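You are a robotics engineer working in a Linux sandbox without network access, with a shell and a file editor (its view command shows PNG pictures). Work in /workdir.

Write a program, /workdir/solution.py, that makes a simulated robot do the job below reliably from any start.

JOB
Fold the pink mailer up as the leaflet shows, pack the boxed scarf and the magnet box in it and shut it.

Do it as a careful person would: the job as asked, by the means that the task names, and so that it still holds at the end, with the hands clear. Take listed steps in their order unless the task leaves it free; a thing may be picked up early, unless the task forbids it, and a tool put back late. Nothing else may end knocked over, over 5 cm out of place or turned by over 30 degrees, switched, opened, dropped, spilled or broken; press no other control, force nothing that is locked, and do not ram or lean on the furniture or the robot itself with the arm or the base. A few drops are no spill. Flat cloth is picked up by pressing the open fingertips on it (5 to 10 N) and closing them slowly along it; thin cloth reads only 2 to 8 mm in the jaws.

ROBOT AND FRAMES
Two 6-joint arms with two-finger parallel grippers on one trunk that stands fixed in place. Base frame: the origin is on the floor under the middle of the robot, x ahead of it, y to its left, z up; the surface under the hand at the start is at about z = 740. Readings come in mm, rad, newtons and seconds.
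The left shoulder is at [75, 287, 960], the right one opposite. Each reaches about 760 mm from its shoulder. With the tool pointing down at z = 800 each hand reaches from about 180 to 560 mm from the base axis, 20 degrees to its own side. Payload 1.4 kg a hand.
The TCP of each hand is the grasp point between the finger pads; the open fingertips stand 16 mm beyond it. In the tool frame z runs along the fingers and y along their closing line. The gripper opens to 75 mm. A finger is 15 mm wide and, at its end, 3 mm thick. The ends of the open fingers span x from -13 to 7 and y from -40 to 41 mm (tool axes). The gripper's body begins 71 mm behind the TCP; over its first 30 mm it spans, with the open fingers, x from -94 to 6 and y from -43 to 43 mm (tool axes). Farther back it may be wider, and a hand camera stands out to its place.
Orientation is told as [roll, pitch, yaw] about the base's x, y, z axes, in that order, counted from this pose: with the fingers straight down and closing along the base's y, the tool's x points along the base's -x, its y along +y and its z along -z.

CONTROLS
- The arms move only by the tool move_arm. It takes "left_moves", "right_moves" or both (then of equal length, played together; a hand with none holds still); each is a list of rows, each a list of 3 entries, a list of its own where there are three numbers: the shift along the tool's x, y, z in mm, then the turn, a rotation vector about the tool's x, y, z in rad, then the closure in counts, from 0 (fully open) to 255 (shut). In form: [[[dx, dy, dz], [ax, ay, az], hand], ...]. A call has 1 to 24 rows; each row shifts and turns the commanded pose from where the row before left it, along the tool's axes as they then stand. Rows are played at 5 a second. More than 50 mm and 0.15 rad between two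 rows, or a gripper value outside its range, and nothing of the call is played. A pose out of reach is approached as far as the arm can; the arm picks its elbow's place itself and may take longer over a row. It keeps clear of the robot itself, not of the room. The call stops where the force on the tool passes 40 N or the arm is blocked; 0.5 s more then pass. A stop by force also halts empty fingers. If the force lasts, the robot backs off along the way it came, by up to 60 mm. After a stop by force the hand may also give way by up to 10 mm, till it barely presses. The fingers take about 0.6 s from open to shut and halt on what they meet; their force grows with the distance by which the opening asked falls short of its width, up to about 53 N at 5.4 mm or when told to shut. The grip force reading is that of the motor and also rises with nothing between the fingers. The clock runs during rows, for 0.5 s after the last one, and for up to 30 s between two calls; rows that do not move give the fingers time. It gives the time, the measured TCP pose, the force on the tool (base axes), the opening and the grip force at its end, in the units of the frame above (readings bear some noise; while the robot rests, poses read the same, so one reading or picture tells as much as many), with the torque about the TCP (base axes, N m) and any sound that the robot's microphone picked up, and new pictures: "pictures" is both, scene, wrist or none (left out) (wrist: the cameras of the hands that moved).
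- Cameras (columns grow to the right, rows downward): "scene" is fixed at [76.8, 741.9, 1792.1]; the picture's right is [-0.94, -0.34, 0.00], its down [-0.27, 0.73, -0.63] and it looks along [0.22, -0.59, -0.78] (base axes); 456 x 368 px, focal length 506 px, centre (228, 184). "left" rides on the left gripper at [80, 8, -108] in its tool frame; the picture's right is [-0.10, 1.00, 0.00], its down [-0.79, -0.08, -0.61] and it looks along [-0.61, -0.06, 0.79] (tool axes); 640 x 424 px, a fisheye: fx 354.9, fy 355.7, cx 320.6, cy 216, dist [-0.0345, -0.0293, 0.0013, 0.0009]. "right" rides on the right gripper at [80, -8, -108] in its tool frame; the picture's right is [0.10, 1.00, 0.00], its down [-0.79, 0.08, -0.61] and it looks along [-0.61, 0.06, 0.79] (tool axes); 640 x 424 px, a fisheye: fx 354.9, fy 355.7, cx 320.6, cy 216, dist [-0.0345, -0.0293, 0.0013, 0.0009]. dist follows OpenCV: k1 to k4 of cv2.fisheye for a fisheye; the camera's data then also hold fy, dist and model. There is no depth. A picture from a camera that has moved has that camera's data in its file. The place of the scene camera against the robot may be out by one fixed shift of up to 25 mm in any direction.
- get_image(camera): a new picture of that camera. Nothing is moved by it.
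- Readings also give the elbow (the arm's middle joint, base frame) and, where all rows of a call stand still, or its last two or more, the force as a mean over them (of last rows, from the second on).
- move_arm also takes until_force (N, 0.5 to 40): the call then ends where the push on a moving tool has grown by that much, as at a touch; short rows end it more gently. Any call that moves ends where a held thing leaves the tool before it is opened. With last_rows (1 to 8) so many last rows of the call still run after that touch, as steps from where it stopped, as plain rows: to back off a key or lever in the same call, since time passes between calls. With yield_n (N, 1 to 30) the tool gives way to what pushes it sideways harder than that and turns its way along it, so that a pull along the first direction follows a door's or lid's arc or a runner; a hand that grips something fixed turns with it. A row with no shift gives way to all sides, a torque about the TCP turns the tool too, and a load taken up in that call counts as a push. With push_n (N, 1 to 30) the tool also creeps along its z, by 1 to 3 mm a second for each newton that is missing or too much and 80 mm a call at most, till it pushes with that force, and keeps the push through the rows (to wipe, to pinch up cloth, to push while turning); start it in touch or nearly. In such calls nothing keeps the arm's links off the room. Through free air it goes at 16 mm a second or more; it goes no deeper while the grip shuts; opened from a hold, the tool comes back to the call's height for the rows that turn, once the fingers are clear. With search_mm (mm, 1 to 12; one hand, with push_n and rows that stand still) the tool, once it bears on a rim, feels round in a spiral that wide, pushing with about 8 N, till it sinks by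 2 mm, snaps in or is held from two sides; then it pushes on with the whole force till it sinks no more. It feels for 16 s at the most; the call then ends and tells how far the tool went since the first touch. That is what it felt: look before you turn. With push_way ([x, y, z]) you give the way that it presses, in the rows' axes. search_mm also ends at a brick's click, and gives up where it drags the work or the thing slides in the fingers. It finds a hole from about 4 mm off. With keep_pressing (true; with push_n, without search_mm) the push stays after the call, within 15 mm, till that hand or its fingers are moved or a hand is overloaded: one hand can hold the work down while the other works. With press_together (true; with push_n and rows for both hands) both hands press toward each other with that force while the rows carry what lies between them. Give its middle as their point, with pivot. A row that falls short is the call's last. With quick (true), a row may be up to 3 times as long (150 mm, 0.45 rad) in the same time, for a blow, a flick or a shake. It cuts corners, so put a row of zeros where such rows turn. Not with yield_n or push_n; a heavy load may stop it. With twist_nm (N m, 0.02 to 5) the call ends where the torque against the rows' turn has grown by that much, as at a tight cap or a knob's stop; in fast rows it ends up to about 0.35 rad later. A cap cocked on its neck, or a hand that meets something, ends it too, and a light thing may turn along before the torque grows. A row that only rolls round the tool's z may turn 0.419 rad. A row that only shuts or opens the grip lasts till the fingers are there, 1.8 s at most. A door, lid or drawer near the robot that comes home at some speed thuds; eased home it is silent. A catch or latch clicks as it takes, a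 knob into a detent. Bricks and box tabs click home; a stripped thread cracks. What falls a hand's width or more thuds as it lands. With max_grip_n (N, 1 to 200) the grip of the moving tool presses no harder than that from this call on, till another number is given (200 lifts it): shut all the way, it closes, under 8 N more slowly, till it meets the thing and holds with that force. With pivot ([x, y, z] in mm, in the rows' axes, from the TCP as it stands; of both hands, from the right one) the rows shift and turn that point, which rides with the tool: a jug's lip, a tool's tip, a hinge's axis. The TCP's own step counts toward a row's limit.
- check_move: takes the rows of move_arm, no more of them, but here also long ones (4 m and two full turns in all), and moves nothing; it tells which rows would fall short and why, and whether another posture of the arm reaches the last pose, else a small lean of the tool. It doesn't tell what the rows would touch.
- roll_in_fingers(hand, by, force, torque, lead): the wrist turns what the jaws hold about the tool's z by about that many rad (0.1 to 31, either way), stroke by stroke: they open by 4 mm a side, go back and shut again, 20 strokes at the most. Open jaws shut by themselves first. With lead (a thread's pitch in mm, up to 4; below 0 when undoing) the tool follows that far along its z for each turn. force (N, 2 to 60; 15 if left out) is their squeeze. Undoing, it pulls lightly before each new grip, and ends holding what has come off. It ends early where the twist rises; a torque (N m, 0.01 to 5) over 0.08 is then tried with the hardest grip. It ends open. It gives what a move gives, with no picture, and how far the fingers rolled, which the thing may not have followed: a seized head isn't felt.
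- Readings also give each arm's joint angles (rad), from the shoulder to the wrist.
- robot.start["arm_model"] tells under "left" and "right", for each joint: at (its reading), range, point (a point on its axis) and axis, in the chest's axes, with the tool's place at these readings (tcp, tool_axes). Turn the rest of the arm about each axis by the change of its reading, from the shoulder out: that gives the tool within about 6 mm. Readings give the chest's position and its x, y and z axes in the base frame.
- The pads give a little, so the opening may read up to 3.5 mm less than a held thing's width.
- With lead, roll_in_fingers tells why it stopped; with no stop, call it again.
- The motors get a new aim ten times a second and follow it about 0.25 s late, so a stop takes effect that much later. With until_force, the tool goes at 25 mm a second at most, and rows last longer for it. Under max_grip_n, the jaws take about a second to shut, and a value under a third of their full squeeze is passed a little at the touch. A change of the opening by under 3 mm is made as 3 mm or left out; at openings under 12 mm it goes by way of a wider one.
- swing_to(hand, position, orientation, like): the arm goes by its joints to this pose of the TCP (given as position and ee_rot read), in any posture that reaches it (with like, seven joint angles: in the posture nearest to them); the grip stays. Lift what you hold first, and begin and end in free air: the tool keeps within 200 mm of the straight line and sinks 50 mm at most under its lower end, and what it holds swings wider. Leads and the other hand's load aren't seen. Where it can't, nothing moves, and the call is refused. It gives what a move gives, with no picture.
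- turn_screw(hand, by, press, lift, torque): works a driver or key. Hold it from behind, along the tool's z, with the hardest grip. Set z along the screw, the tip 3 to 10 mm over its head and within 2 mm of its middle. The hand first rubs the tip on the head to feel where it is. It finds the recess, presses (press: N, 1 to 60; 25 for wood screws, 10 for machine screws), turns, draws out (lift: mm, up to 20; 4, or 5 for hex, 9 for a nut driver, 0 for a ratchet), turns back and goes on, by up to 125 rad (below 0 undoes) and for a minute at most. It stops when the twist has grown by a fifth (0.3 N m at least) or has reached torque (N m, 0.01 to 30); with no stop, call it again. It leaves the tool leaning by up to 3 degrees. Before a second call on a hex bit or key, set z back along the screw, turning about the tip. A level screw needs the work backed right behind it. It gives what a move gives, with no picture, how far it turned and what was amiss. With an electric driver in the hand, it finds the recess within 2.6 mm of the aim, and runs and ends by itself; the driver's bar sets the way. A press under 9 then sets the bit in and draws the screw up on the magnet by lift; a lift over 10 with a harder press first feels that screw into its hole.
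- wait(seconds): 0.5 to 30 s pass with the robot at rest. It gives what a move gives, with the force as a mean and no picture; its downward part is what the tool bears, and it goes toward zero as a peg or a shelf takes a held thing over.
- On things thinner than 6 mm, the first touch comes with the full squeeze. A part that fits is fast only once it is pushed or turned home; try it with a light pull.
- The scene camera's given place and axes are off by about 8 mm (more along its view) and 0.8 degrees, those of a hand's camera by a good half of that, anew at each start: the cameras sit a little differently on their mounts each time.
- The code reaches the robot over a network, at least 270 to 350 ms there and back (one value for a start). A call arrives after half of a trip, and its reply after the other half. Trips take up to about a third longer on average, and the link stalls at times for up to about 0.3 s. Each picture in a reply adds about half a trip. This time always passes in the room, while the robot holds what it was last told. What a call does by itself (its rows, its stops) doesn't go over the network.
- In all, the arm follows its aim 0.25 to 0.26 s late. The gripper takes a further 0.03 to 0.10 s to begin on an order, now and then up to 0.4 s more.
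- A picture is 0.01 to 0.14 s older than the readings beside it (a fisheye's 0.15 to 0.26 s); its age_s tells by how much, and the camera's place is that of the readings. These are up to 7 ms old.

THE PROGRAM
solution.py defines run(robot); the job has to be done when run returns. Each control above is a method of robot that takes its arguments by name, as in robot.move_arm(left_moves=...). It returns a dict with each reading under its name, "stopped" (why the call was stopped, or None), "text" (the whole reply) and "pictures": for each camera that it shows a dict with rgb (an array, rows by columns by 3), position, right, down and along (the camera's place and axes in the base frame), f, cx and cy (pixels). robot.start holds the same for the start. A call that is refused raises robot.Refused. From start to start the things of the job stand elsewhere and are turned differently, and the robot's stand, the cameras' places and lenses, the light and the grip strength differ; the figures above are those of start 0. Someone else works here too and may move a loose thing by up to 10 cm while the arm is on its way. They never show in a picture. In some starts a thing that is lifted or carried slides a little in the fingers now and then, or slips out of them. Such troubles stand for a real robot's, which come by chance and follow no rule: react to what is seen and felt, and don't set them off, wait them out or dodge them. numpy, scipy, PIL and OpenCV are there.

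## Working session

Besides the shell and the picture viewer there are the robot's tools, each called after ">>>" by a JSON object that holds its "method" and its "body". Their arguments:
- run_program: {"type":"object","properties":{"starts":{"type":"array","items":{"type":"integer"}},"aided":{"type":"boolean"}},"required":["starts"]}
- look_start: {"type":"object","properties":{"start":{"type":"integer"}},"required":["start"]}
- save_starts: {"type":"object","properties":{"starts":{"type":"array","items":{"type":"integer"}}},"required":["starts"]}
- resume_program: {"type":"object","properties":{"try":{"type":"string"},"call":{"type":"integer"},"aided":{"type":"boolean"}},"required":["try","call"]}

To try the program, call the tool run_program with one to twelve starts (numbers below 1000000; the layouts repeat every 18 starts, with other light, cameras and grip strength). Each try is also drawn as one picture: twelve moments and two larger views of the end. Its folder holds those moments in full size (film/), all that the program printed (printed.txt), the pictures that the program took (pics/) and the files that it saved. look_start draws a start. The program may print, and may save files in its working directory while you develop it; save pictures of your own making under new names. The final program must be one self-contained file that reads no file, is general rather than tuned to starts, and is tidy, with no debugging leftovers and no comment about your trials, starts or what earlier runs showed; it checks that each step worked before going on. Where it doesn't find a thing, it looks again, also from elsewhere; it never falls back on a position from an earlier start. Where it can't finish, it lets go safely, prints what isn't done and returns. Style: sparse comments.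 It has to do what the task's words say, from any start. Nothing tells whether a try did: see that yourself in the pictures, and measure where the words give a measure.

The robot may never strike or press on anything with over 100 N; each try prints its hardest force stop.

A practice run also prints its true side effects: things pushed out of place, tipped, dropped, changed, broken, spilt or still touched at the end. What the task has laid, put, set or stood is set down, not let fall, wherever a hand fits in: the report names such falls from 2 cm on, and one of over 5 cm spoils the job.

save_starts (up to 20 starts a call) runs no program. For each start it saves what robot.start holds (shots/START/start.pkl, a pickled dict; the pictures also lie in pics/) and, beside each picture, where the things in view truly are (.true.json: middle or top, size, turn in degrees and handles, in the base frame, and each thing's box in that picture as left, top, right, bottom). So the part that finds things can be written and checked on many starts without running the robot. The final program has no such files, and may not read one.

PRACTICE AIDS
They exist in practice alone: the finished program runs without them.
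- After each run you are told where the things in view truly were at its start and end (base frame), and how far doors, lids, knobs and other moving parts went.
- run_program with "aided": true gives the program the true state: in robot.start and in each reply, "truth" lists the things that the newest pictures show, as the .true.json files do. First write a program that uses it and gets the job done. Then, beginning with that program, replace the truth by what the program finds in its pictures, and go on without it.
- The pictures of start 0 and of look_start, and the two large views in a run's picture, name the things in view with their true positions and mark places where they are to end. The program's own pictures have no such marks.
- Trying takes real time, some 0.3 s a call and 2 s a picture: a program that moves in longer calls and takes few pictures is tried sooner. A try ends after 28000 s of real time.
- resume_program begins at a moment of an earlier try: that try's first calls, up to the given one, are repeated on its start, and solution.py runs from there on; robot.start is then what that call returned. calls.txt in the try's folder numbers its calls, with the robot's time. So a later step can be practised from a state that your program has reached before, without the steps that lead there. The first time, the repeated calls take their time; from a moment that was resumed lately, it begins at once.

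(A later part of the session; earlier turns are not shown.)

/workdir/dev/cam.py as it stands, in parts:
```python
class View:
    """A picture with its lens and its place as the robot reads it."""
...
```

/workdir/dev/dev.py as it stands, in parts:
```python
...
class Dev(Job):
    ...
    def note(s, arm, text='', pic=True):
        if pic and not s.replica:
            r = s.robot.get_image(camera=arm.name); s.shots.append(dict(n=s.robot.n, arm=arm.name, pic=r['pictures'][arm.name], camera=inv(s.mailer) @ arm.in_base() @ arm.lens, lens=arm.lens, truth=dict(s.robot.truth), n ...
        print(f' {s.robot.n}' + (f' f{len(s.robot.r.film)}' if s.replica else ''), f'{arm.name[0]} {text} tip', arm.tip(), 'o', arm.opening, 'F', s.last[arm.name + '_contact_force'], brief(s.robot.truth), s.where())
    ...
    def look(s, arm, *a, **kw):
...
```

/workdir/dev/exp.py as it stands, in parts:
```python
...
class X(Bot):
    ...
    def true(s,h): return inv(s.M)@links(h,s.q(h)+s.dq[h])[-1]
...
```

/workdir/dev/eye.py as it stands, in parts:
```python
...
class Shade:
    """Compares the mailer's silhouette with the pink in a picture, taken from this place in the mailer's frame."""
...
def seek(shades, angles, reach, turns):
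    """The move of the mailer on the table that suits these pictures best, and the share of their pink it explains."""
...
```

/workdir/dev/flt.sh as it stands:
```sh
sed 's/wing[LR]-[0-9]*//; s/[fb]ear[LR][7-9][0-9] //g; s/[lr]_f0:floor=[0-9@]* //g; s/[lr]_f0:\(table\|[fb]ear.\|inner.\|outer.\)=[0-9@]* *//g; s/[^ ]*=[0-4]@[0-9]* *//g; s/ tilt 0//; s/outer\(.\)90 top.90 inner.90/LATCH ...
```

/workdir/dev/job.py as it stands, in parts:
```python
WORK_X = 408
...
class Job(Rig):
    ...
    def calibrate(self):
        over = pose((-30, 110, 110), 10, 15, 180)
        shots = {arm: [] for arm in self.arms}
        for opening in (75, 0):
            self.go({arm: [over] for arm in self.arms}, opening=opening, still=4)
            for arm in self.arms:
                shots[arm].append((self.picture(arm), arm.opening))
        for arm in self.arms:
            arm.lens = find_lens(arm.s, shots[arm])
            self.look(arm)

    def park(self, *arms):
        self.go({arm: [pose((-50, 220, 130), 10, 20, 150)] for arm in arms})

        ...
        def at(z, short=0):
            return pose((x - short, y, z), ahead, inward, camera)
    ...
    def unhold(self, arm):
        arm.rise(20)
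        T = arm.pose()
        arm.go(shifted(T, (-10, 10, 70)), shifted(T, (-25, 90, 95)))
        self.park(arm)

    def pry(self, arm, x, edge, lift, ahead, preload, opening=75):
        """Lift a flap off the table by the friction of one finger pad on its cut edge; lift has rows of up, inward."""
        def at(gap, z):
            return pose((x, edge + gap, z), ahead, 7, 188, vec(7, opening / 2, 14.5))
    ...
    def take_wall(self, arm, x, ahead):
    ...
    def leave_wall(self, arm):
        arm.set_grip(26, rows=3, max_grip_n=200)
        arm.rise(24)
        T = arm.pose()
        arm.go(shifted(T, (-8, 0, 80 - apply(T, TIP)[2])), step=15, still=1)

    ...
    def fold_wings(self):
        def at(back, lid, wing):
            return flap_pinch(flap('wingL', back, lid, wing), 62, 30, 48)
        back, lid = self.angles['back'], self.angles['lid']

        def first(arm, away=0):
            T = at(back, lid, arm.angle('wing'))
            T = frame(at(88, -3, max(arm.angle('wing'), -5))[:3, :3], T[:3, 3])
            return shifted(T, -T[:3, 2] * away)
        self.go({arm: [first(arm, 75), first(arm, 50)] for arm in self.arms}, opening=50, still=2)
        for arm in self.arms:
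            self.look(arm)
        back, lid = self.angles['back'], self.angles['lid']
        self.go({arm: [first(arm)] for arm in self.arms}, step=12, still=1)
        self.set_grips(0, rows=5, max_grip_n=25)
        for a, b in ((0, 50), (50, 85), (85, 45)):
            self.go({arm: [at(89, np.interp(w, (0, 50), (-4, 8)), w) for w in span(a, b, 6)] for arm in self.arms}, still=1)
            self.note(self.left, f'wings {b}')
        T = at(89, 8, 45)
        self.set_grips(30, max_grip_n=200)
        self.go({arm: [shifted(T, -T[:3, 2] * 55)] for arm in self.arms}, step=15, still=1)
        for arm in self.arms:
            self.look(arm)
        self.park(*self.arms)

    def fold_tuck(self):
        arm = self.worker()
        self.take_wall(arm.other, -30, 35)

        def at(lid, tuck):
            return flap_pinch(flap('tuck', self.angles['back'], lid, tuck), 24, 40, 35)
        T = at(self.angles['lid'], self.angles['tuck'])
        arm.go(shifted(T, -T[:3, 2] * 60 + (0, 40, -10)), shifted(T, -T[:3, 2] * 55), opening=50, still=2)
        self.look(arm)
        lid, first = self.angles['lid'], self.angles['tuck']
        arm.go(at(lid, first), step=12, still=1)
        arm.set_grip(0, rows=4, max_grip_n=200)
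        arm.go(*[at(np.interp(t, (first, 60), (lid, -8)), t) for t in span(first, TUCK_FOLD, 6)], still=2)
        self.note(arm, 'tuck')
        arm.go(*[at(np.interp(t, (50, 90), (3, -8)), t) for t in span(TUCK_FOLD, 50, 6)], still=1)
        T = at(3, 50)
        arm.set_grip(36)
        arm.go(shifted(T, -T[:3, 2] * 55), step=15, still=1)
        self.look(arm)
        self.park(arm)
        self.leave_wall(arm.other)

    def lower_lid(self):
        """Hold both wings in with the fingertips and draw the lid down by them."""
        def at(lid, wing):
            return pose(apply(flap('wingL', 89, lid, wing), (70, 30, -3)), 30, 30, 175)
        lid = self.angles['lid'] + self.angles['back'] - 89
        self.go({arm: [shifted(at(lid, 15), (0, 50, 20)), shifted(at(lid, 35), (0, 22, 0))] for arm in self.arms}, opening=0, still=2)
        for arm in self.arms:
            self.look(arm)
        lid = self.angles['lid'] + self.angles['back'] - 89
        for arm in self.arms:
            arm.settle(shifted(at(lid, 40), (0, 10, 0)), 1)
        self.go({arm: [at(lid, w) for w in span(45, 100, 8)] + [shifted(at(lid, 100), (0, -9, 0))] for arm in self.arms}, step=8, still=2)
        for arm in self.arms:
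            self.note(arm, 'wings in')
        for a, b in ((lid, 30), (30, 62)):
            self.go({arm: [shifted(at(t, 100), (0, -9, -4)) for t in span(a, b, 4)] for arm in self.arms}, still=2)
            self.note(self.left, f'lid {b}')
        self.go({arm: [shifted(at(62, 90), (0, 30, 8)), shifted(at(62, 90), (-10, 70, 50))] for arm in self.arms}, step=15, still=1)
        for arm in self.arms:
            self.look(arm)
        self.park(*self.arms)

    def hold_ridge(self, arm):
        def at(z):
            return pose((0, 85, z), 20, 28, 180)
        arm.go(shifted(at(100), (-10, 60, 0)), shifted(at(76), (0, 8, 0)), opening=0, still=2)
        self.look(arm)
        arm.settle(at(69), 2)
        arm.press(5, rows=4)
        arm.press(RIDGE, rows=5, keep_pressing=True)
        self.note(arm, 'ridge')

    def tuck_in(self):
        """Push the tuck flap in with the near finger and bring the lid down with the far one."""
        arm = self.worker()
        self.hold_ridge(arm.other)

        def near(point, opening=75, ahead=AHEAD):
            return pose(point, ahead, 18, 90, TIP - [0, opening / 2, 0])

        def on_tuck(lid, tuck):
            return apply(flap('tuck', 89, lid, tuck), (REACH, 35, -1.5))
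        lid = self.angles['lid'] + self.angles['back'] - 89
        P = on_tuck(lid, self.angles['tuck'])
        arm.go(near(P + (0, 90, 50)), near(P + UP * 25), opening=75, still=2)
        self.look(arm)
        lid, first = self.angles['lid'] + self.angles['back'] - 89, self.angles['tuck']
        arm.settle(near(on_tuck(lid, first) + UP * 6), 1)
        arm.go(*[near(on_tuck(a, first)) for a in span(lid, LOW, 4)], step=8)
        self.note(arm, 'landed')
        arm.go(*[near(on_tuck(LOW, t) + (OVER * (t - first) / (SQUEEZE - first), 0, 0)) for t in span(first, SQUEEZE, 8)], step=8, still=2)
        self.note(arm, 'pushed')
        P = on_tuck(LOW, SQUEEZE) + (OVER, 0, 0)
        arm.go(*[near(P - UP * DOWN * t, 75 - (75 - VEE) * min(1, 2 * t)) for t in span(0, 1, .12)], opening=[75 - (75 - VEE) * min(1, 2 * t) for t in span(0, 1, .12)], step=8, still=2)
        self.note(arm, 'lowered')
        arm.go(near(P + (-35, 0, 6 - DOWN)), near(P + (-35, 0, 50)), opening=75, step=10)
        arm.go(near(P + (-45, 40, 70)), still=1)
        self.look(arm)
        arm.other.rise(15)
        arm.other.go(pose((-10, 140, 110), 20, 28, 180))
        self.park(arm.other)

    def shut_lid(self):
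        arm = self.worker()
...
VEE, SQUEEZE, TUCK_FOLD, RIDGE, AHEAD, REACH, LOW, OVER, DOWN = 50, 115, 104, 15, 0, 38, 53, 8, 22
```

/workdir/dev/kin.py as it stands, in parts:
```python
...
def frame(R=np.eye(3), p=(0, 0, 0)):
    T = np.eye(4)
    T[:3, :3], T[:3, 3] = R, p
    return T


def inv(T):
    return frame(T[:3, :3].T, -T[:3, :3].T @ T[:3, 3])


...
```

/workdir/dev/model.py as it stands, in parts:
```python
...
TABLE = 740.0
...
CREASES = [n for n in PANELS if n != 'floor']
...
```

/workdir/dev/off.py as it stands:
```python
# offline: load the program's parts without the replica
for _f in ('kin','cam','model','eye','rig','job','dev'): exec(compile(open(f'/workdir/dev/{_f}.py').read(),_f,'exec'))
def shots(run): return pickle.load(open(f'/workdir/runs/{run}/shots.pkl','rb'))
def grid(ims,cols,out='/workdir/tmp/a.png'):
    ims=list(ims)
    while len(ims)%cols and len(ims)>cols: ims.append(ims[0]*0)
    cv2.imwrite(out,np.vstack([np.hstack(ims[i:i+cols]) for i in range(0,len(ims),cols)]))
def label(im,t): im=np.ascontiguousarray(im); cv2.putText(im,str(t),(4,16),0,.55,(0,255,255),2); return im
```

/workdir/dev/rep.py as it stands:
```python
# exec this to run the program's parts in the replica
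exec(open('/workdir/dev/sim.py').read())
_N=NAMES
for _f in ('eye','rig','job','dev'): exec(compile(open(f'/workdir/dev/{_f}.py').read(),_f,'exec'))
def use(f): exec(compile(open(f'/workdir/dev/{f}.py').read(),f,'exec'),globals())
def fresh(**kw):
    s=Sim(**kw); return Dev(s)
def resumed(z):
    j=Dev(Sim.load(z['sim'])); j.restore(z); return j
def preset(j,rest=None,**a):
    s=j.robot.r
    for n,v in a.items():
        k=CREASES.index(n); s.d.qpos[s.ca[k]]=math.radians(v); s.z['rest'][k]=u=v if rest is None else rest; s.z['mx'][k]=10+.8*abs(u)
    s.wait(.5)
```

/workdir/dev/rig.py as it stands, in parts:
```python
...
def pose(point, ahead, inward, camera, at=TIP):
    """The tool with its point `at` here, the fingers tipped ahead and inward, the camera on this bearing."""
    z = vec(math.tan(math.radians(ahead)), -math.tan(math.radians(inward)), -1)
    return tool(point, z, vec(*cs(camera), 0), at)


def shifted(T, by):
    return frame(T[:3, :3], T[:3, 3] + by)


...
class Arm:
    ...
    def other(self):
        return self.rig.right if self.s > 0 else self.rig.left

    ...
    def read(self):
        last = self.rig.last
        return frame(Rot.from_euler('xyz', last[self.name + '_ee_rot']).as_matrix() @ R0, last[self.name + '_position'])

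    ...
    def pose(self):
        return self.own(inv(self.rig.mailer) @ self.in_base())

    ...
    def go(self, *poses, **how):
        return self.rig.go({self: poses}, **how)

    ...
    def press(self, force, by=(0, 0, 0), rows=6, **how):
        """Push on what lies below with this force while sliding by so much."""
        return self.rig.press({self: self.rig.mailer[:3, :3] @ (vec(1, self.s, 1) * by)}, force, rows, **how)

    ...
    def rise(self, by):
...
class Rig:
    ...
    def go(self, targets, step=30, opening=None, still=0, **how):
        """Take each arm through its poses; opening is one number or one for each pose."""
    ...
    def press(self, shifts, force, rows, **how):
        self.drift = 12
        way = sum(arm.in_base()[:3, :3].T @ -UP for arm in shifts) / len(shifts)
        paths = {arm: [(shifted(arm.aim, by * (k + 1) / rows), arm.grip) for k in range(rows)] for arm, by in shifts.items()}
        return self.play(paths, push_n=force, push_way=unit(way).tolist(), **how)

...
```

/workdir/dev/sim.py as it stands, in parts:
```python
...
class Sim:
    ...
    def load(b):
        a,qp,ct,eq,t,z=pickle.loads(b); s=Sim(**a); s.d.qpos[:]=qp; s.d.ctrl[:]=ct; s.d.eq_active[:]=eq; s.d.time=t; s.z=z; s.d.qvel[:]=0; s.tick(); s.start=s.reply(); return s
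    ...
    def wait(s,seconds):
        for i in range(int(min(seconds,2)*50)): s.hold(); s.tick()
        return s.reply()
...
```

View /workdir/tmp/a.png

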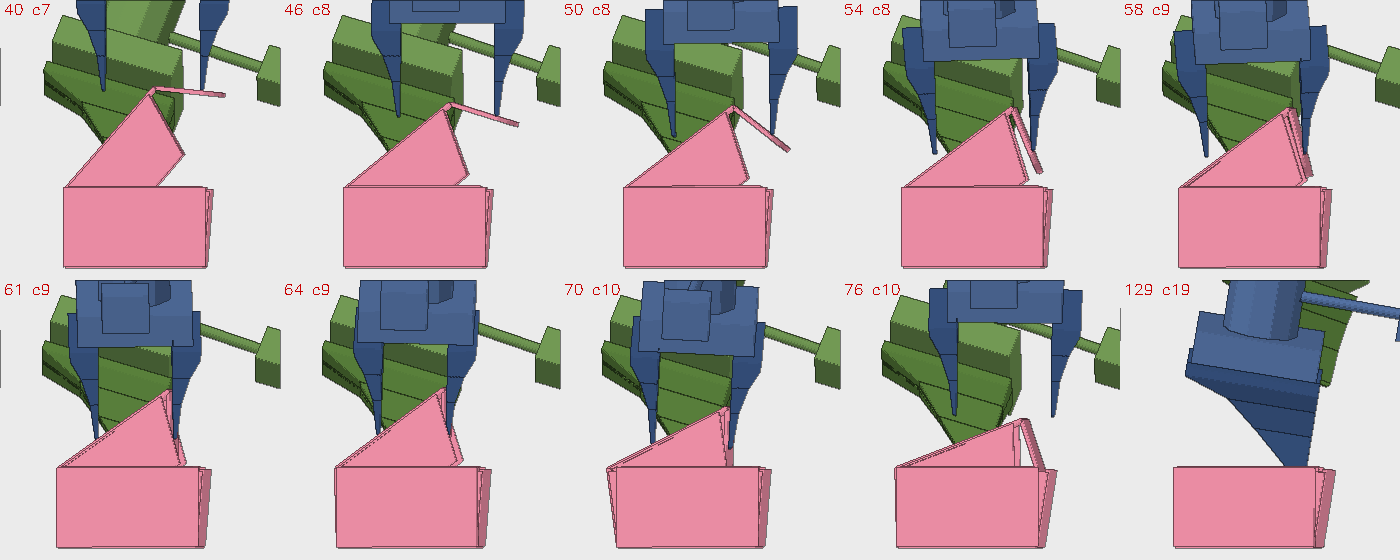

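```bash
cd /workdir && time SAVE=0 SHOW='===|hits|!|pushed|lowered' python dev/var.py x9 s_lower s_in abcd "AHEAD,VEE,OVER,DOWN=18,40,6,24" "AHEAD,VEE,OVER,DOWN=18,74,6,24" "AHEAD,VEE,OVER,DOWN=25,38,4,24" | sh dev/flt.sh | sed 's/LATCH. wing.8.//g'
```

```text
## AHEAD,VEE,OVER,DOWN=18,40,6,24
a  343 f59 l pushed tip [-3.  37.5 99.1] o 75.1 F [-10.9, 5.5, 3.9] front85 back91 lid55 tuck109   M [414.   1.] -2
a  344 f71 l lowered tip [-6.7 37.6 80.1] o 40.7 F [-2.9, 1.9, 15.2] front85 back87 lid71 tuck125   M [417.   2.] -3
a === s_in call 352 t 568 front81 back88 lid70 tuck92  
a    hits r_f0:topR=20@71 l_f0:tuck=8@69 l_f0:lid=19@69
b  375 f56 l pushed tip [-2.7 37.  99.9] o 75.1 F [-11.0, 5.5, 3.8] front87 back91 lid54 tuck109   M [416.   3.] -0
b  376 f68 l lowered tip [-6.5 36.8 80.3] o 40.7 F [-2.6, 1.8, 14.7] front87 back86 lid71 tuck124   M [419.   4.] -1
b === s_in call 384 t 601 front81 back87 lid71 tuck90  
b    hits r_f0:topR=20@68 l_f0:tuck=7@65 l_f0:lid=16@65
c  336 f58 l pushed tip [-2.5 37.4 98.7] o 75.1 F [-10.2, 5.5, 2.8] front87 back91 lid55 tuck113   M [415.   3.] -2
c  337 f70 l lowered tip [-6.6 37.6 78.9] o 40.6 F [-1.6, 1.8, 13.2] front87 back85 lid73 tuck126   M [417.   3.] -2
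c === s_in call 345 t 552 front81 back86 lid72 tuck89  
c    hits r_f0:topR=20@69 l_f0:tuck=5@70 l_f0:lid=16@67
d  344 f60 l pushed tip [-2.5 39.7 98.3] o 75.1 F [-10.7, 6.6, 2.8] front85 back90 lid57 tuck100   M [426.   2.] -3
d  345 f72 l lowered tip [-7.9 39.8 77.5] o 40.8 F [-1.5, 2.4, 12.3] front85 back86 lid76 tuck113   M [429.   2.] -4
d === s_in call 353 t 568 front81 back87 lid76 tuck91  
d    hits r_f0:topR=21@60 l_f0:tuck=7@68 l_f0:lid=16@68
## AHEAD,VEE,OVER,DOWN=18,74,6,24
a  343 f59 l pushed tip [-3.  37.5 99.1] o 75.1 F [-10.9, 5.5, 3.9] front85 back91 lid55 tuck109   M [414.   1.] -2
a  344 f71 l lowered tip [-3.8 37.8 75.6] o 74.3 F [-2.9, -0.1, 7.4] front85 back90 lid68 tuck110   M [416.   1.] -3
a === s_in call 352 t 568 front81 back90 lid69 tuck95  
a    hits r_f0:topR=19@62 l_f0:tuck=5@55
b  375 f56 l pushed tip [-2.7 37.  99.9] o 75.1 F [-11.0, 5.5, 3.8] front87 back91 lid54 tuck109   M [416.   3.] -0
b  376 f68 l lowered tip [-3.3 37.4 76.1] o 74.3 F [-2.8, -0.1, 7.4] front87 back90 lid68 tuck110   M [417.   4.] -1
b === s_in call 384 t 601 front81 back90 lid68 tuck95  
b    hits r_f0:topR=18@56 l_f0:tuck=5@53
c  336 f58 l pushed tip [-2.5 37.4 98.7] o 75.1 F [-10.2, 5.5, 2.8] front87 back91 lid55 tuck113   M [415.   3.] -2
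c  337 f70 l lowered tip [-3.2 37.7 75.3] o 74.2 F [-2.2, 0.0, 6.6] front87 back90 lid69 tuck114   M [416.   3.] -2
c === s_in call 345 t 553 front81 back90 lid70 tuck95  
c    hits r_f0:topR=20@84 
d  344 f60 l pushed tip [-2.5 39.7 98.3] o 75.1 F [-10.7, 6.6, 2.8] front85 back90 lid57 tuck100   M [426.   2.] -3
d  345 f72 l lowered tip [-2.8 39.8 75.1] o 74.2 F [-2.2, 0.6, 6.6] front85 back89 lid71 tuck101   M [428.   2.] -3
d === s_in call 353 t 568 front81 back89 lid71 tuck93  
d    hits r_f0:topR=21@60 l_f0:tuck=5@56
## AHEAD,VEE,OVER,DOWN=25,38,4,24
a  343 f60 l pushed tip [ -5.9  37.6 103.3] o 75.1 F [-10.4, 5.3, 4.7] front85 back91 lid55 tuck107   M [414.   1.] -2
a  344 f72 l lowered tip [-13.   38.2  79. ] o 38.6 F [-2.5, 1.1, 11.7] front85 back85 lid75 tuck111   M [418.   2.] -4
a === s_in call 352 t 568 front81 back85 lid76 tuck89  
a    hits r_f0:topR=20@69 l_f0:tuck=7@67 l_f0:lid=14@67
b  376 f60 l pushed tip [ -5.6  37.9 103. ] o 75.1 F [-10.3, 5.2, 4.7] front87 back91 lid55 tuck108   M [416.   3.] -0
b  377 f72 l lowered tip [-12.1  37.9  79. ] o 38.6 F [-2.1, 1.1, 11.7] front87 back84 lid76 tuck113   M [419.   4.] -1
b === s_in call 385 t 602 front81 back84 lid76 tuck88  
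b    hits r_f0:topR=21@57 l_f0:tuck=7@68 l_f0:lid=14@68
c  336 f59 l pushed tip [ -5.8  37.3 102.5] o 75.1 F [-9.6, 5.2, 3.6] front87 back91 lid55 tuck111   M [415.   3.] -2
c  337 f71 l lowered tip [-12.4  37.8  78.6] o 38.5 F [-1.1, 1.4, 10.7] front87 back83 lid77 tuck115   M [417.   3.] -3
c === s_in call 345 t 553 front81 back84 lid77 tuck87  
c    hits r_f0:topR=20@55 l_f0:tuck=5@68 l_f0:lid=13@68
d  344 f61 l pushed tip [ -6.1  39.9 102. ] o 75.1 F [-10.0, 6.2, 3.8] front85 back91 lid57 tuck97   M [427.   2.] -3
d  345 f73 l lowered tip [-14.8  39.7  76.4] o 38.5 F [-1.7, 1.4, 9.5] front85 back86 lid78 tuck100   M [429.   2.] -4
d === s_in call 353 t 568 front81 back86 lid78 tuck90  
d    hits r_f0:topR=20@58 l_f0:tuck=6@69 l_f0:lid=10@69
real	1m12.101s
user	2m17.597s
sys	0m0.264s
```

```bash
cd /workdir && sed -i 's/^VEE, SQUEEZE, TUCK_FOLD, RIDGE, AHEAD, REACH, LOW, OVER, DOWN = .*/VEE, SQUEEZE, TUCK_FOLD, RIDGE, AHEAD, REACH, LOW, OVER, DOWN = 44, 118, 104, 18, 18, 38, 50, 9, 28/; s/(REACH, 35, -1.5)/(REACH, 22, -1.5)/' dev/job.py && cat > tmp/v3.py <<'E'
exec(open('/workdir/dev/off.py').read())
import time,json
for k in range(18):
    st=pickle.load(open(f'/workdir/shots/{k}/start.pkl','rb'))
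    tr=[t for t in json.load(open(glob.glob(f'/workdir/shots/{k}/pics/*scene*.true.json')[0])) if isinstance(t,dict) and t.get('name')=='pink mailer'] if 1 else None
    M=frame(p=(WORK_X,0,TABLE)); t0=time.time()
    views=[View(p) for p in st['pictures'].values()]
    move,sc=seek([Shade(v,inv(M)@v.pose) for v in views],dict.fromkeys(CREASES,0.),210,(-24,0,24))
    M=M@move; print(k,M[:2,3],round(math.degrees(math.asin(M[1,0])),1),round(sc,2),[(t['centre'][:2],t['yaw']) for t in tr],round(time.time()-t0,1))
E
(python tmp/v3.py 2>&1 | tail -20) & SAVE=1 SHOW='===|hits|!|pushed|lowered' python dev/var.py x9 s_lower s_shut abcd | sh dev/flt.sh | sed 's/LATCH. wing.8.//g'; wait
```

```text
0 [330. -75.] 0.0 0.6 [] 0.6
1 [433.5  18. ] 1.2 0.65 [] 0.6
2 [373.5 -25.5] 0.0 0.68 [] 0.6
3 [453.  27.] 0.0 0.15 [] 0.5
4 [324. -90.] 0.0 0.55 [] 0.7
5 [432. -33.] -4.8 0.34 [] 0.7
6 [372.   6.] 0.0 0.14 [] 0.6
7 [ 369. -132.] 1.2 0.69 [] 0.6
8 [322.5 -84. ] 1.2 0.7 [] 0.7
9 [384.   55.5] 1.2 0.7 [] 0.6
10 [ 456.  -133.5] 0.0 0.44 [] 0.8
11 [378.  -58.5] 2.4 0.63 [] 0.8
12 [475.5 -24. ] 0.0 0.28 [] 0.6
13 [484.5  31.5] 0.0 0.51 [] 0.7
14 [489. -30.] 0.0 0.39 [] 0.6
15 [441.   16.5] -0.6 0.55 [] 0.6
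16 [490.5 -54. ] 1.2 0.5 [] 0.6
17 [429.   22.5] 0.0 0.64 [] 0.7
a  343 f56 l pushed tip [  3.6  23.3 103.9] o 75.1 F [-11.6, 5.8, 3.8] front85 back91 lid50 tuck121   M [413.   2.] -1
a  344 f68 l lowered tip [ 1.9 22.3 82.3] o 44.5 F [-2.8, 1.5, 16.1] front85 back90 lid57 tuck135   M [416.   3.] -2
a === s_in call 352 t 568 front85 back91 lid36 tuck71  
a    hits r_f0:topR=28@69 l_f0:tuck=5@54 l_f0:lid=17@68 GAP fing-1_2-rail=39@62 GAP fing1_2-rail=34@69
a === s_shut call 362 t 584 front87 back91 lid66 tuck70  
a    hits GAP r_rail:left_fing1_2=15@103 r_f0:tuck=6@115 GAP r_w2:left_fing1_2=26@134 r_w3:left_fing1_2=24@134 GAP 
b  376 f60 l pushed tip [  3.4  23.3 103.5] o 75.1 F [-11.4, 5.4, 3.9] front87 back91 lid50 tuck121   M [414.   4.] 1
b  377 f72 l lowered tip [ 2.2 22.2 81.9] o 44.5 F [-2.7, 1.4, 15.9] front87 back89 lid58 tuck135   M [417.   5.] -1
b === s_in call 385 t 602 front87 back91 lid36 tuck71  
b    hits r_f0:topR=23@72 l_f0:tuck=6@72 l_f0:lid=18@72 GAP fing-1_2-rail=40@66 GAP fing1_2-rail=35@73
b === s_shut call 395 t 620 front91 back91 lid80 tuck63  
b    hits l_f0:tuck=11@141
c  336 f57 l pushed tip [  4.1  23.3 103.3] o 75.1 F [-10.7, 5.6, 3.0] front87 back91 lid51 tuck124   M [414.   3.] -1
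c  337 f69 l lowered tip [-1.4 22.8 80.1] o 44.4 F [-4.2, 1.3, 15.2] front87 back83 lid71 tuck128   M [416.   4.] -2
c === s_in call 345 t 552 front83 back88 lid57 tuck73  
c    hits r_f0:topR=25@24 l_f0:tuck=5@66 l_f0:lid=15@67 GAP fing1_2-rail=34@70
c === s_shut call 355 t 569 front91 back91 lid81 tuck59  
c    hits l_f0:lid=15@132
d  344 f62 l pushed tip [  3.7  25.3 103. ] o 75.1 F [-11.1, 6.5, 2.9] front85 back89 lid54 tuck112   M [425.   4.] -1
d  345 f74 l lowered tip [-2.9 25.  78. ] o 44.6 F [-3.5, 1.5, 13.0] front85 back83 lid77 tuck116   M [428.   5.] -3
d === s_in call 353 t 568 front81 back84 lid71 tuck86  
d    hits r_f0:topR=22@74 l_f0:tuck=6@73 l_f0:lid=14@73 GAP fing1_2-rail=35@75
d === s_shut call 364 t 584 front91 back91 lid66 tuck55  
d    hits GAP r_motor:left_fing1_2=5@109 GAP r_f0:lid=14@130 r_w2:left_fing1_2=19@137 r_w3:left_fing1_2=18@127
```

```bash
cd /workdir && python - <<'E'
s=open('dev/job.py').read()
i=s.index("        P = on_tuck(LOW, SQUEEZE) + (OVER, 0, 0)"); k=s.index("        self.look(arm)\n        arm.other.rise(15)")
s=s[:i]+'''        for rows in (SQUEEZE_PATH[:2], SQUEEZE_PATH[2:]):
            arm.go(*[near((x, 22, z), opening) for x, z, opening in rows], opening=[row[-1] for row in rows], step=5, still=1)
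            self.note(arm, 'lowered')
        arm.go(near((-72, 22, 72)), near((-72, 22, 115)), opening=75, step=12)
        arm.go(near((-80, 60, 135)), still=1)
'''+s[k:]
s=s.replace("        self.park(arm.other)\n\n    def shut_lid(self):","        self.park(*self.arms)\n\n    def shut_lid(self):")
s=s.replace("= 44, 118, 104, 18, 18, 38, 50, 9, 28","= 44, 118, 104, 18, 24, 38, 50, 9, 28\nSQUEEZE_PATH = [(-29, 88, 60), (-34, 82, 44), (-38, 73, 39), (-42, 62, 38)]")
open('dev/job.py','w').write(s)
E
SAVE=1 SHOW='===|hits|!|pushed|lowered' python dev/var.py x9 s_lower s_shut abcd | sh dev/flt.sh | sed 's/LATCH. wing.8.//g'
```

```text
a  343 f57 l pushed tip [  2.8  23.5 107.3] o 75.1 F [-10.8, 5.5, 4.5] front85 back91 lid51 tuck121   M [413.   2.] -1
a  344 f65 l lowered tip [-9.1 22.5 92.8] o 44.5 F [7.0, -5.0, 3.4] front85 back91 lid51 tuck123   M [416.   3.] -2
a  345 f72 l lowered tip [-15.4  22.7  79. ] o 38.7 F [-0.3, 1.2, 12.9] front85 back91 lid67 tuck125   M [416.   3.] -2
a === s_in call 353 t 569 front81 back91 lid66 tuck96  
a    hits r_f0:topR=22@23 l_f0:tuck=6@70 GAP fing1_2-rail=32@71 l_f0:lid=15@70
a === s_shut call 363 t 584 front81 back91 lid92 tuck87  
a    hits r_f0:lid=14@126
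b  376 f61 l pushed tip [  2.7  23.5 106.9] o 75.1 F [-10.6, 5.2, 4.5] front87 back91 lid51 tuck121   M [415.   4.] 0
b  377 f69 l lowered tip [-8.7 22.3 92.6] o 44.6 F [7.1, -5.0, 3.7] front87 back90 lid51 tuck124   M [417.   5.] -0
b  378 f76 l lowered tip [-15.8  22.5  78.3] o 38.6 F [-0.5, 1.2, 13.0] front87 back91 lid67 tuck126   M [417.   5.] -0
b === s_in call 386 t 603 front81 back91 lid67 tuck96  
b    hits r_f0:topR=25@61 l_f0:tuck=7@74 l_f0:lid=15@76 GAP fing1_2-rail=32@76
b === s_shut call 396 t 618 front81 back91 lid92 tuck87  
b    hits l_f0:lid=14@130
c  336 f58 l pushed tip [  2.8  23.3 106.5] o 75.1 F [-10.2, 5.3, 3.7] front87 back91 lid52 tuck124   M [414.   4.] -1
c  337 f66 l lowered tip [-14.2  23.   89. ] o 44.4 F [6.0, -4.6, 2.5] front87 back89 lid59 tuck118   M [416.   4.] -2
c  338 f73 l lowered tip [-18.2  23.   76.4] o 38.5 F [-0.1, 1.5, 11.5] front87 back89 lid72 tuck122   M [416.   4.] -2
c === s_in call 346 t 554 front81 back89 lid73 tuck94  
c    hits r_f0:topR=26@73 l_f0:tuck=7@73 GAP fing1_2-rail=32@73 l_f0:lid=15@73
c === s_shut call 356 t 568 front81 back90 lid93 tuck85  
c    hits l_f0:lid=13@126
d  344 f63 l pushed tip [  2.2  25.2 106.1] o 75.1 F [-10.4, 6.1, 3.8] front85 back89 lid54 tuck112   M [425.   4.] -1
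d  345 f71 l lowered tip [-13.4  24.6  89.3] o 44.5 F [6.2, -3.9, 2.8] front85 back87 lid64 tuck108   M [426.   4.] -2
d  346 f78 l lowered tip [-19.5  24.8  74.5] o 38.6 F [0.4, 2.0, 10.0] front85 back89 lid76 tuck110   M [426.   4.] -2
d === s_in call 354 t 569 front81 back89 lid76 tuck93  
d    hits r_f0:topR=25@60 l_f0:tuck=7@76 l_f0:lid=14@76 GAP fing1_2-rail=34@79
d === s_shut call 364 t 584 front81 back91 lid93 tuck86  
d    hits r_f0:lid=13@131
```

```bash
cd /workdir && python - <<'E'
s=open('dev/job.py').read()
i=s.index("        for rows in (SQUEEZE_PATH[:2]"); k=s.index("        self.look(arm)\n        arm.other.rise(15)")
s=s[:i]+'''        for rows in (SQUEEZE_PATH[:2], SQUEEZE_PATH[2:4], SQUEEZE_PATH[4:]):
            arm.go(*[near((x, 22, z), *rest) for x, z, *rest in rows], opening=[row[2] for row in rows], step=5, still=1)
            self.note(arm, 'lowered')
        arm.go(near((-85, 30, 125), 66, 3), near((-80, 60, 140)), still=1)
'''+s[k:]
s=s.replace("SQUEEZE_PATH = [(-29, 88, 60), (-34, 82, 44), (-38, 73, 39), (-42, 62, 38)]","SQUEEZE_PATH = [(-29, 88, 60, 24), (-34, 82, 44, 24), (-38, 73, 39, 24), (-42, 61, 38, 24), (-52, 64, 45, 15), (-70, 67, 58, 7), (-82, 70, 66, 3)]")
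open('dev/job.py','w').write(s)
E
SAVE=1 SHOW='===|hits|!|lowered' python dev/var.py x9 s_lower s_shut abcd | sh dev/flt.sh | sed 's/LATCH. wing.8.//g'; cat tmp/cl.sh; cat tmp/seq.py; ls runs | tail -8
```

```text
a  344 f65 l lowered tip [-9.1 22.5 92.8] o 44.5 F [7.0, -5.0, 3.4] front85 back91 lid51 tuck123   M [416.   3.] -2
a  345 f72 l lowered tip [-15.9  22.7  77.8] o 38.7 F [-0.7, 1.1, 13.1] front85 back91 lid68 tuck125   M [416.   3.] -2
a  346 f79 l lowered tip [-29.3  21.4  77.4] o 66.1 F [-2.4, 5.2, 4.0] front81 back91 lid72 tuck96   M [416.   3.] -2
a === s_in call 353 t 570 front81 back91 lid72 tuck96  
a    hits r_f0:topR=23@72 l_f0:tuck=7@72 GAP fing1_2-rail=31@73 l_f0:lid=15@72
a === s_shut call 363 t 584 front81 back91 lid92 tuck87  
a    hits r_f0:lid=13@130
b  377 f69 l lowered tip [-8.7 22.3 92.6] o 44.6 F [7.1, -5.0, 3.7] front87 back90 lid51 tuck124   M [417.   5.] -0
b  378 f76 l lowered tip [-16.2  22.6  77.2] o 38.6 F [-0.9, 1.1, 13.2] front87 back91 lid69 tuck126   M [417.   5.] -0
b  379 f83 l lowered tip [-29.4  21.3  76.9] o 66.1 F [-2.9, 5.7, 3.7] front87 back91 lid72 tuck100   M [417.   5.] -0
b === s_in call 386 t 604 front81 back91 lid72 tuck96  
b    hits r_f0:topR=25@61 l_f0:tuck=7@77 l_f0:lid=16@76 GAP fing1_2-rail=32@77
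b === s_shut call 396 t 618 front81 back91 lid92 tuck87  
b    hits l_f0:lid=14@134
c  337 f66 l lowered tip [-14.2  23.   89. ] o 44.4 F [6.0, -4.6, 2.5] front87 back89 lid59 tuck118   M [416.   4.] -2
c  338 f73 l lowered tip [-18.6  23.   75.2] o 38.5 F [-0.3, 1.5, 11.6] front87 back89 lid73 tuck121   M [416.   4.] -2
c  339 f80 l lowered tip [-34.1  21.3  75. ] o 66.0 F [-3.9, 5.4, 2.5] front81 back91 lid75 tuck96   M [416.   5.] -2
c === s_in call 346 t 555 front81 back91 lid75 tuck96  
c    hits r_f0:topR=28@77 l_f0:tuck=7@74 GAP fing1_2-rail=32@74 l_f0:lid=16@74
c === s_shut call 356 t 569 front81 back91 lid92 tuck87  
c    hits l_f0:lid=13@130
d  345 f71 l lowered tip [-13.4  24.6  89.3] o 44.5 F [6.2, -3.9, 2.8] front85 back87 lid64 tuck108   M [426.   4.] -2
d  346 f78 l lowered tip [-19.7  24.9  73.4] o 38.7 F [0.3, 1.9, 10.1] front85 back89 lid77 tuck109   M [426.   4.] -2
d  347 f85 l lowered tip [-36.4  21.4  74.8] o 66.0 F [-4.9, 6.0, 2.5] front81 back91 lid78 tuck95   M [426.   4.] -2
d === s_in call 354 t 570 front81 back91 lid78 tuck95  
d    hits r_f0:topR=25@60 l_f0:tuck=7@76 l_f0:lid=14@76 GAP fing1_2-rail=33@79
d === s_shut call 364 t 585 front81 back91 lid92 tuck87  
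d    hits r_f0:lid=14@135
sed 's/wing[LR]-*[0-9]* //g; s/[fb]ear[LR][7-9][0-9] //g; s/ tilt 0//; s/\.0\b//g' | cut -c1-${1:-170}
import sys,re
for run in sys.argv[2:]:
    for name in sys.argv[1].split(','):
        out=[];last=None
        for l in open(f'/workdir/runs/{run}/out.txt'):
            if l.startswith('   !') or not re.match(r' \d',l): continue
            m=re.search(r' '+name+r'(-?\d+)',l); v=int(m.group(1)) if m else 0
            if v!=last: out.append(f"{v}{'' if 'look' in l else '*'}@{l.split()[0]}")
            last=v
        print(run,name,' '.join(out))
020_start13
020_start2
020_start7
020_start9
021_start1
022_start1
023_start1
024_start1
```

```bash
cd /workdir && python - <<'E'
s=open('dev/job.py').read()
s=s.replace("        self.take_wall(arm.other, -30, 35)\n","        self.hold_ridge(arm.other, -22)\n").replace("        self.park(arm)\n        self.leave_wall(arm.other)\n","        self.park(arm)\n        self.leave_ridge(arm.other)\n")
s=s.replace("    def hold_ridge(self, arm):\n        def at(z):\n            return pose((0, 85, z), 20, 28, 180)","    def hold_ridge(self, arm, x):\n        def at(z):\n            return pose((x, 85, z), 20, 28, 180)")
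s=s.replace("self.hold_ridge(arm.other)\n","self.hold_ridge(arm.other, 0)\n")
s=s.replace("        arm.other.rise(15)\n        arm.other.go(pose((-10, 140, 110), 20, 28, 180))\n        self.park(*self.arms)\n","        self.park(arm)\n        self.leave_ridge(arm.other)\n")
s=s.replace("    def tuck_in(self):","    def leave_ridge(self, arm):\n        arm.rise(15)\n        arm.go(shifted(arm.pose(), (-15, 50, 25)))\n        self.park(arm)\n\n    def tuck_in(self):")
open('dev/job.py','w').write(s)
E
SAVE=1 SHOW='===|hits|!|ridge' python dev/var.py x9 s_wings s_shut abcd | sh dev/flt.sh | sed 's/LATCH. wing.8.//g'
```

```text
a  305 f27 r ridge tip [-16.5  79.   65.2] o 0 F [-3.4, -7.1, 25.4] front86 back88 LATCHL wingL45 LATCHR wingR47 M [412.   9.] 2
a === s_tuck call 320 t 520 front86 back85 tuck51 LATCHL wingL45 LATCHR wingR46
a    hits r_f0:topR=29@68 l_f0:tuck=26@69 
a === s_lower call 335 t 542 front86 back91 lid32 tuck50  
a    hits l_f0:wingL=6@152 r_f0:wingR=5@156
a  341 f213 l ridge tip [ 3.7 80.2 66. ] o 0 F [-3.7, 6.7, 24.8] front86 back91 lid32 tuck50   M [416.   9.] 1
a === s_in call 358 t 577 front81 back91 lid71 tuck96  
a    hits l_f0:topL=26@285 r_f0:tuck=7@251 r_f0:lid=16@269 GAP rail-fing-1_2=32@270 
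a === s_shut call 368 t 591 front81 back91 lid92 tuck87  
a    hits r_f0:lid=14@334
b  336 f24 r ridge tip [-17.2  79.5  65. ] o 0 F [-3.7, -7.0, 24.6] front87 back86 lid2 LATCHL wingL44 LATCHR wingR46 M [411.  11.] 3
b === s_tuck call 351 t 552 front87 back83 lid3 tuck51 LATCHL wingL44 LATCHR wingR46
b    hits r_f0:topR=26@43 l_f0:tuck=20@68 
b === s_lower call 365 t 572 front87 back91 lid37 tuck51  
b    hits r_f0:wingR=6@146 l_f0:wingL=5@148
b  370 f204 l ridge tip [ 2.1 81.5 66.1] o 0 F [-3.8, 6.7, 25.1] front87 back91 lid36 tuck51   M [416.  12.] 2
b === s_in call 387 t 605 front81 back91 lid71 tuck96  
b    hits l_f0:topL=27@275 r_f0:tuck=6@258 r_f0:lid=15@258 GAP rail-fing-1_2=32@259
b === s_shut call 397 t 620 front81 back91 lid92 tuck87  
b    hits r_f0:lid=14@322
c  297 f27 r ridge tip [-13.9  78.7  66.8] o 0 F [-5.5, -4.0, 23.5] front87 back83 lid14 LATCHL wingL45 LATCHR wingR45 M [415.  10.] 2 tilt 1
c === s_tuck call 312 t 504 front87 back83 lid2 tuck51 LATCHL wingL45 LATCHR wingR43
c    hits r_f2:wingR=15@27 r_f0:topR=25@68 l_f0:tuck=12@71
c === s_lower call 327 t 526 front87 back91 lid42 tuck51  
c  332 f208 l ridge tip [ 4.9 79.2 66. ] o 0 F [-3.5, 6.7, 24.6] front87 back91 lid41 tuck51   M [420.  -0.] 2
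c === s_in call 349 t 559 front81 back91 lid73 tuck96  
c    hits l_f0:topL=26@237 r_f0:tuck=10@265 GAP rail-fing-1_2=31@263 r_f0:lid=24@265 l_f0:wingL=6@279 
c === s_shut call 359 t 574 front81 back91 lid92 tuck87  
c    hits l_f0:lid=14@330
d  304 f24 r ridge tip [-16.   77.1  63.8] o 0 F [-2.2, -5.1, 24.6] front85 back88 lid2 LATCHL wingL44 LATCHR wingR47 M [416.  10.] 3
d === s_tuck call 318 t 516 front85 back90 lid6 tuck44 LATCHL wingL44 LATCHR wingR45
d    hits r_f0:topR=18@22 l_f0:tuck=20@65 r_rail:wingR=9@78 
d === s_lower call 333 t 538 front85 back91 lid44 tuck44  
d    hits r_f0:wingR=5@148 
d  340 f207 l ridge tip [ 7.4 74.6 66.4] o 0 F [-2.2, 4.6, 23.3] front85 back91 lid43 tuck44   M [453.  10.] 4
d === s_in call 357 t 573 front81 back91 lid77 tuck95  
d    hits l_f0:topL=25@239 r_f0:tuck=7@258 r_f0:lid=14@258 GAP rail-fing-1_2=34@261
d === s_shut call 367 t 587 front81 back91 lid92 tuck87  
d    hits r_f0:lid=13@323
```

```bash
cd /workdir && python - <<'E'
s=open('dev/job.py').read()
s=s.replace("    def hold_ridge(self, arm, x):\n        def at(z):\n            return pose((x, 85, z), 20, 28, 180)","    def hold_ridge(self, arm, x, ahead):\n        def at(z):\n            return pose((x, 85, z), ahead, 24, 180)")
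s=s.replace("self.hold_ridge(arm.other, 0)","self.hold_ridge(arm.other, 0, 12)").replace("self.hold_ridge(arm.other, -22)","self.hold_ridge(arm.other, -30, 25)")
s=s.replace("        arm.press(RIDGE, rows=5, keep_pressing=True)","        arm.press(RIDGE, by=(-ahead / 3, 8, 0), rows=5, keep_pressing=True)")
open('dev/job.py','w').write(s)
E
SAVE=1 SHOW='===|hits|!|ridge' python dev/var.py x9 s_wings s_shut abcd | sh dev/flt.sh | sed 's/LATCH. wing.8.//g'
```

```text
a  305 f27 r ridge tip [-24.2  83.   66.4] o 0 F [3.2, -0.7, 19.1] front86 back87 LATCHL wingL45 LATCHR wingR47 M [407.  -2.] 0
a === s_tuck call 320 t 520 front86 back84 tuck52 LATCHL wingL45 LATCHR wingR46
a    hits r_f2:wingR=5@22 r_f0:topR=27@67 l_f0:tuck=25@69
a === s_lower call 335 t 542 front86 back88 lid2 tuck51 LATCHL wingL59 LATCHR wingR60
a    hits l_f0:wingL=6@152 r_f0:wingR=5@156 
a  341 f212 r ridge tip [ 1.8 84.8 63.7] o 0 F [6.6, -2.0, 18.9] front86 back88 lid2 tuck51 LATCHL wingL59 LATCHR wingR62 M [404.  -3.] -0
a === s_in call 359 t 581 front85 back83 tuck85 LATCHL wingL59 LATCHR wingR59
a    hits l_f0:tuck=8@269 GAP fing1_2-rail=37@296
a === s_shut call 369 t 598 front84 back83 lid2 tuck79 LATCHL wingL59 LATCHR wingR59
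a    hits l_f2:tuck=8@360 
b  336 f25 r ridge tip [-28.2  83.6  66.4] o 0 F [0.8, -1.7, 20.4] front87 back87 lid2 LATCHL wingL44 LATCHR wingR46 M [408.   1.] 2
b === s_tuck call 351 t 552 front87 back84 lid3 tuck51 LATCHL wingL44 LATCHR wingR46
b    hits r_f0:topR=25@66 l_f0:tuck=24@67
b === s_lower call 366 t 574 front87 back91 lid31 tuck51  
b    hits l_f0:wingL=6@150 r_f0:wingR=6@150
b  372 f212 r ridge tip [ 1.4 84.3 65.7] o 0 F [5.9, -1.0, 19.1] front87 back91 lid31 tuck51   M [407.  -2.] 1
b === s_in call 389 t 610 front81 back91 lid70 tuck96  
b    hits r_f0:topR=27@280 l_f0:tuck=13@276 GAP fing1_2-rail=30@276 l_f0:lid=21@276
b === s_shut call 399 t 624 front81 back91 lid92 tuck87  
b    hits l_f0:lid=14@337
c  297 f27 r ridge tip [-27.3  83.   66.4] o 0 F [1.7, -1.2, 19.5] front87 back87 lid2 LATCHL wingL46 LATCHR wingR45 M [406.   1.] -1
c === s_tuck call 312 t 504 front87 back84 lid3 tuck51 LATCHL wingL45 LATCHR wingR45
c    hits r_f0:topR=26@68 l_f0:tuck=27@69
c === s_lower call 327 t 526 front87 back91 lid43 tuck51  
c  334 f216 r ridge tip [ 0.3 84.5 65.6] o 0 F [6.0, -1.1, 19.3] front87 back91 lid43 tuck51   M [407.  -5.] -0
c === s_in call 351 t 561 front81 back91 lid75 tuck96  
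c    hits r_f0:topR=23@269 l_f0:tuck=14@271 GAP fing1_2-rail=29@273 l_f0:lid=29@271
c === s_shut call 361 t 575 front81 back91 lid92 tuck87  
c    hits l_f0:lid=14@332
d  305 f27 r ridge tip [-27.3  82.9  66.4] o 0 F [2.9, -0.1, 19.1] front85 back89 LATCHL wingL44 LATCHR wingR46 M [411.  -1.] 2
d === s_tuck call 320 t 519 front85 back85 lid2 tuck51 LATCHL wingL44 LATCHR wingR46
d    hits r_f0:topR=26@67 l_f0:tuck=24@69
d === s_lower call 335 t 540 front85 back91 lid32 tuck50  
d    hits l_f0:wingL=6@152 r_f0:wingR=5@154
d  341 f212 r ridge tip [ 0.3 84.8 65.6] o 0 F [6.7, -0.9, 18.9] front85 back91 lid32 tuck50   M [409.  -9.] 1
d === s_in call 357 t 574 front81 back91 lid76 tuck95  
d    hits r_f0:topR=23@268 l_f0:tuck=7@266 GAP fing1_2-rail=29@271 l_f0:lid=15@266
d === s_shut call 367 t 588 front81 back91 lid92 tuck87  
d    hits l_f0:lid=14@330
```

```bash
cd /workdir && python - <<'E'
s=open('dev/job.py').read()
s=s.replace("(70, 30, -3)), 30, 30, 175)","(74, DEEP, -3)), 30, 30, 175)").replace("shifted(at(lid, 100), (0, -9, 0))","shifted(at(lid, 100), (0, -WIN, 0))").replace("((lid, 30), (30, 62))","((lid, 30), (30, LAST))").replace("(0, -9, -4)","(0, -WIN, -4)")
s=s.replace("        self.go({arm: [shifted(at(62, 90), (0, 30, 8)), shifted(at(62, 90), (-10, 70, 50))] for arm in self.arms}, step=15, still=1)","        self.robot.wait(seconds=4)\n        self.go({arm: [shifted(at(LAST, 90), (0, 30, 10)), shifted(at(LAST, 90), (-10, 70, 50))] for arm in self.arms}, step=15, still=1)")
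s+="DEEP, WIN, LAST = 20, 14, 76\n"
open('dev/job.py','w').write(s)
E
SAVE=1 SHOW='===|hits|!|wings in|l lid' python dev/var.py x9 s_tuck s_shut abcd | sh dev/flt.sh | sed 's/LATCH.//g'
```

```text
a  328 f34 l wings in tip [ 48.9  75.4 136.3] o 0 F [-7.7, 12.6, 3.3] front86 back84 tuck52  wingL106  wingR108 M [402.  -9.] -1
a  328 f34 r wings in tip [ 46.8  75.4 136.6] o 0 F [-7.7, -11.8, 2.7] front86 back84 tuck52  wingL106  wingR108 M [402.  -9.] -1
a  329 f46 l lid 30 tip [  5.7  68.6 111.5] o 0 F [9.0, 2.2, 2.1] front86 back91 lid15 tuck51  wingL110  wingR114 M [402.  -9.] -1
a  330 f61 l lid 76 tip [-19.5  64.6  59.6] o 0 F [1.1, 2.9, 7.3] front86 back91 lid15 tuck85  wingL96  wingR99 M [401.  -9.] -1
a === s_lower call 336 t 544 front86 back87 lid-2 tuck51  wingL63  wingR66
a    hits l_f0:wingL=9@35 r_f0:wingR=9@35 r_rail:tuck=5@61 
a === s_in call 360 t 584 front85 back83 lid-4 tuck85  wingL63  wingR66
a    hits r_f0:topR=24@138 l_f0:tuck=7@158 GAP fing1_2-rail=27@185
a === s_shut call 370 t 601 front85 back83 lid-3 tuck70  wingL62  wingR65
a    hits l_f2:tuck=6@247 
b  359 f35 l wings in tip [ 44.7  74.6 135.3] o 0 F [-7.7, 12.0, 2.8] front87 back83 lid5 tuck51  wingL106  wingR104 M [406.  -3.] 1
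b  359 f35 r wings in tip [ 42.5  75.8 135.7] o 0 F [-8.1, -11.6, 2.6] front87 back83 lid5 tuck51  wingL106  wingR104 M [406.  -3.] 1
b  360 f47 l lid 30 tip [  4.2  68.2 110.7] o 0 F [8.0, 2.4, 2.3] front87 back91 lid17 tuck51  wingL113  wingR112 M [407.  -3.] 1
b  361 f62 l lid 76 tip [-18.4  64.4  59.7] o 0 F [0.2, 3.7, 8.9] front87 back91 lid24 tuck79  wingL99  wingR99 M [407.  -3.] 1
b === s_lower call 367 t 576 front87 back84 tuck51  wingL64  wingR63
b    hits l_f0:wingL=8@37 r_f0:wingR=8@37 
b === s_in call 391 t 616 front87 back83 tuck85  wingL63  wingR63
b    hits r_f0:topR=22@116 l_f0:tuck=7@158 GAP fing1_2-rail=31@186
b === s_shut call 401 t 633 front83 back83 lid2 tuck79  wingL63  wingR63
b    hits l_f2:tuck=7@249 
c  320 f34 l wings in tip [ 43.3  71.9 135.7] o 0 F [-7.1, 10.0, 2.6] front87 back83 lid5 tuck51  wingL115  wingR115 M [402.  -4.] -1
c  320 f34 r wings in tip [ 40.   70.9 136.3] o 0 F [-8.0, -9.4, 1.9] front87 back83 lid5 tuck51  wingL115  wingR115 M [402.  -4.] -1
c  321 f46 l lid 30 tip [  4.1  67.  111.9] o 0 F [8.1, 1.8, 2.7] front87 back88 lid24 tuck51  wingL116  wingR116 M [403.  -4.] -1
c  322 f61 l lid 76 tip [-19.   66.2  59. ] o 0 F [1.6, 3.5, 7.4] front87 back91 lid57 tuck50  wingL109  wingR110 M [408.  -4.] -1
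c === s_lower call 328 t 529 front87 back91 lid40 tuck50  wingL89  wingR89
c    hits l_f0:wingL=6@36 r_f0:wingR=5@35
c === s_in call 351 t 563 front81 back91 lid76 tuck96  wingL89  wingR89
c    hits r_f0:topR=25@139 l_f0:tuck=5@151 GAP fing1_2-rail=26@159 l_f0:lid=13@152
c === s_shut call 361 t 577 front81 back91 lid92 tuck87  wingL89  wingR89
c    hits l_f0:lid=14@216
d  328 f34 l wings in tip [ 43.8  74.4 134.7] o 0 F [-7.9, 12.0, 2.6] front85 back84 lid5 tuck51  wingL109  wingR109 M [406. -10.] 1
d  328 f34 r wings in tip [ 42.1  76.  135.5] o 0 F [-7.6, -11.2, 2.7] front85 back84 lid5 tuck51  wingL109  wingR109 M [406. -10.] 1
d  329 f45 l lid 30 tip [  4.2  68.5 110.5] o 0 F [8.3, 1.9, 2.2] front85 back91 lid19 tuck50  wingL114  wingR116 M [407. -10.] 1
d  330 f60 l lid 76 tip [-19.2  65.5  58.9] o 0 F [1.2, 3.3, 7.9] front85 back91 lid44 tuck54  wingL106  wingR107 M [406. -10.] 1
d === s_lower call 336 t 543 front85 back90 lid17 tuck51  wingL78  wingR78
d    hits l_f0:wingL=9@35 r_f0:wingR=8@35 
d === s_in call 359 t 580 front85 back83 lid17 tuck86  wingL64  wingR66
d    hits r_rail:lid=10@95 r_f0:topR=26@149 l_f0:tuck=20@145 GAP fing-1_2-rail=39@154 GAP fing1_2-rail=27@174 l_f1:tuck=5@157
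d === s_shut call 369 t 597 front85 back83 lid21 tuck87  wingL64  wingR66
d    hits l_f2:tuck=22@235 
```

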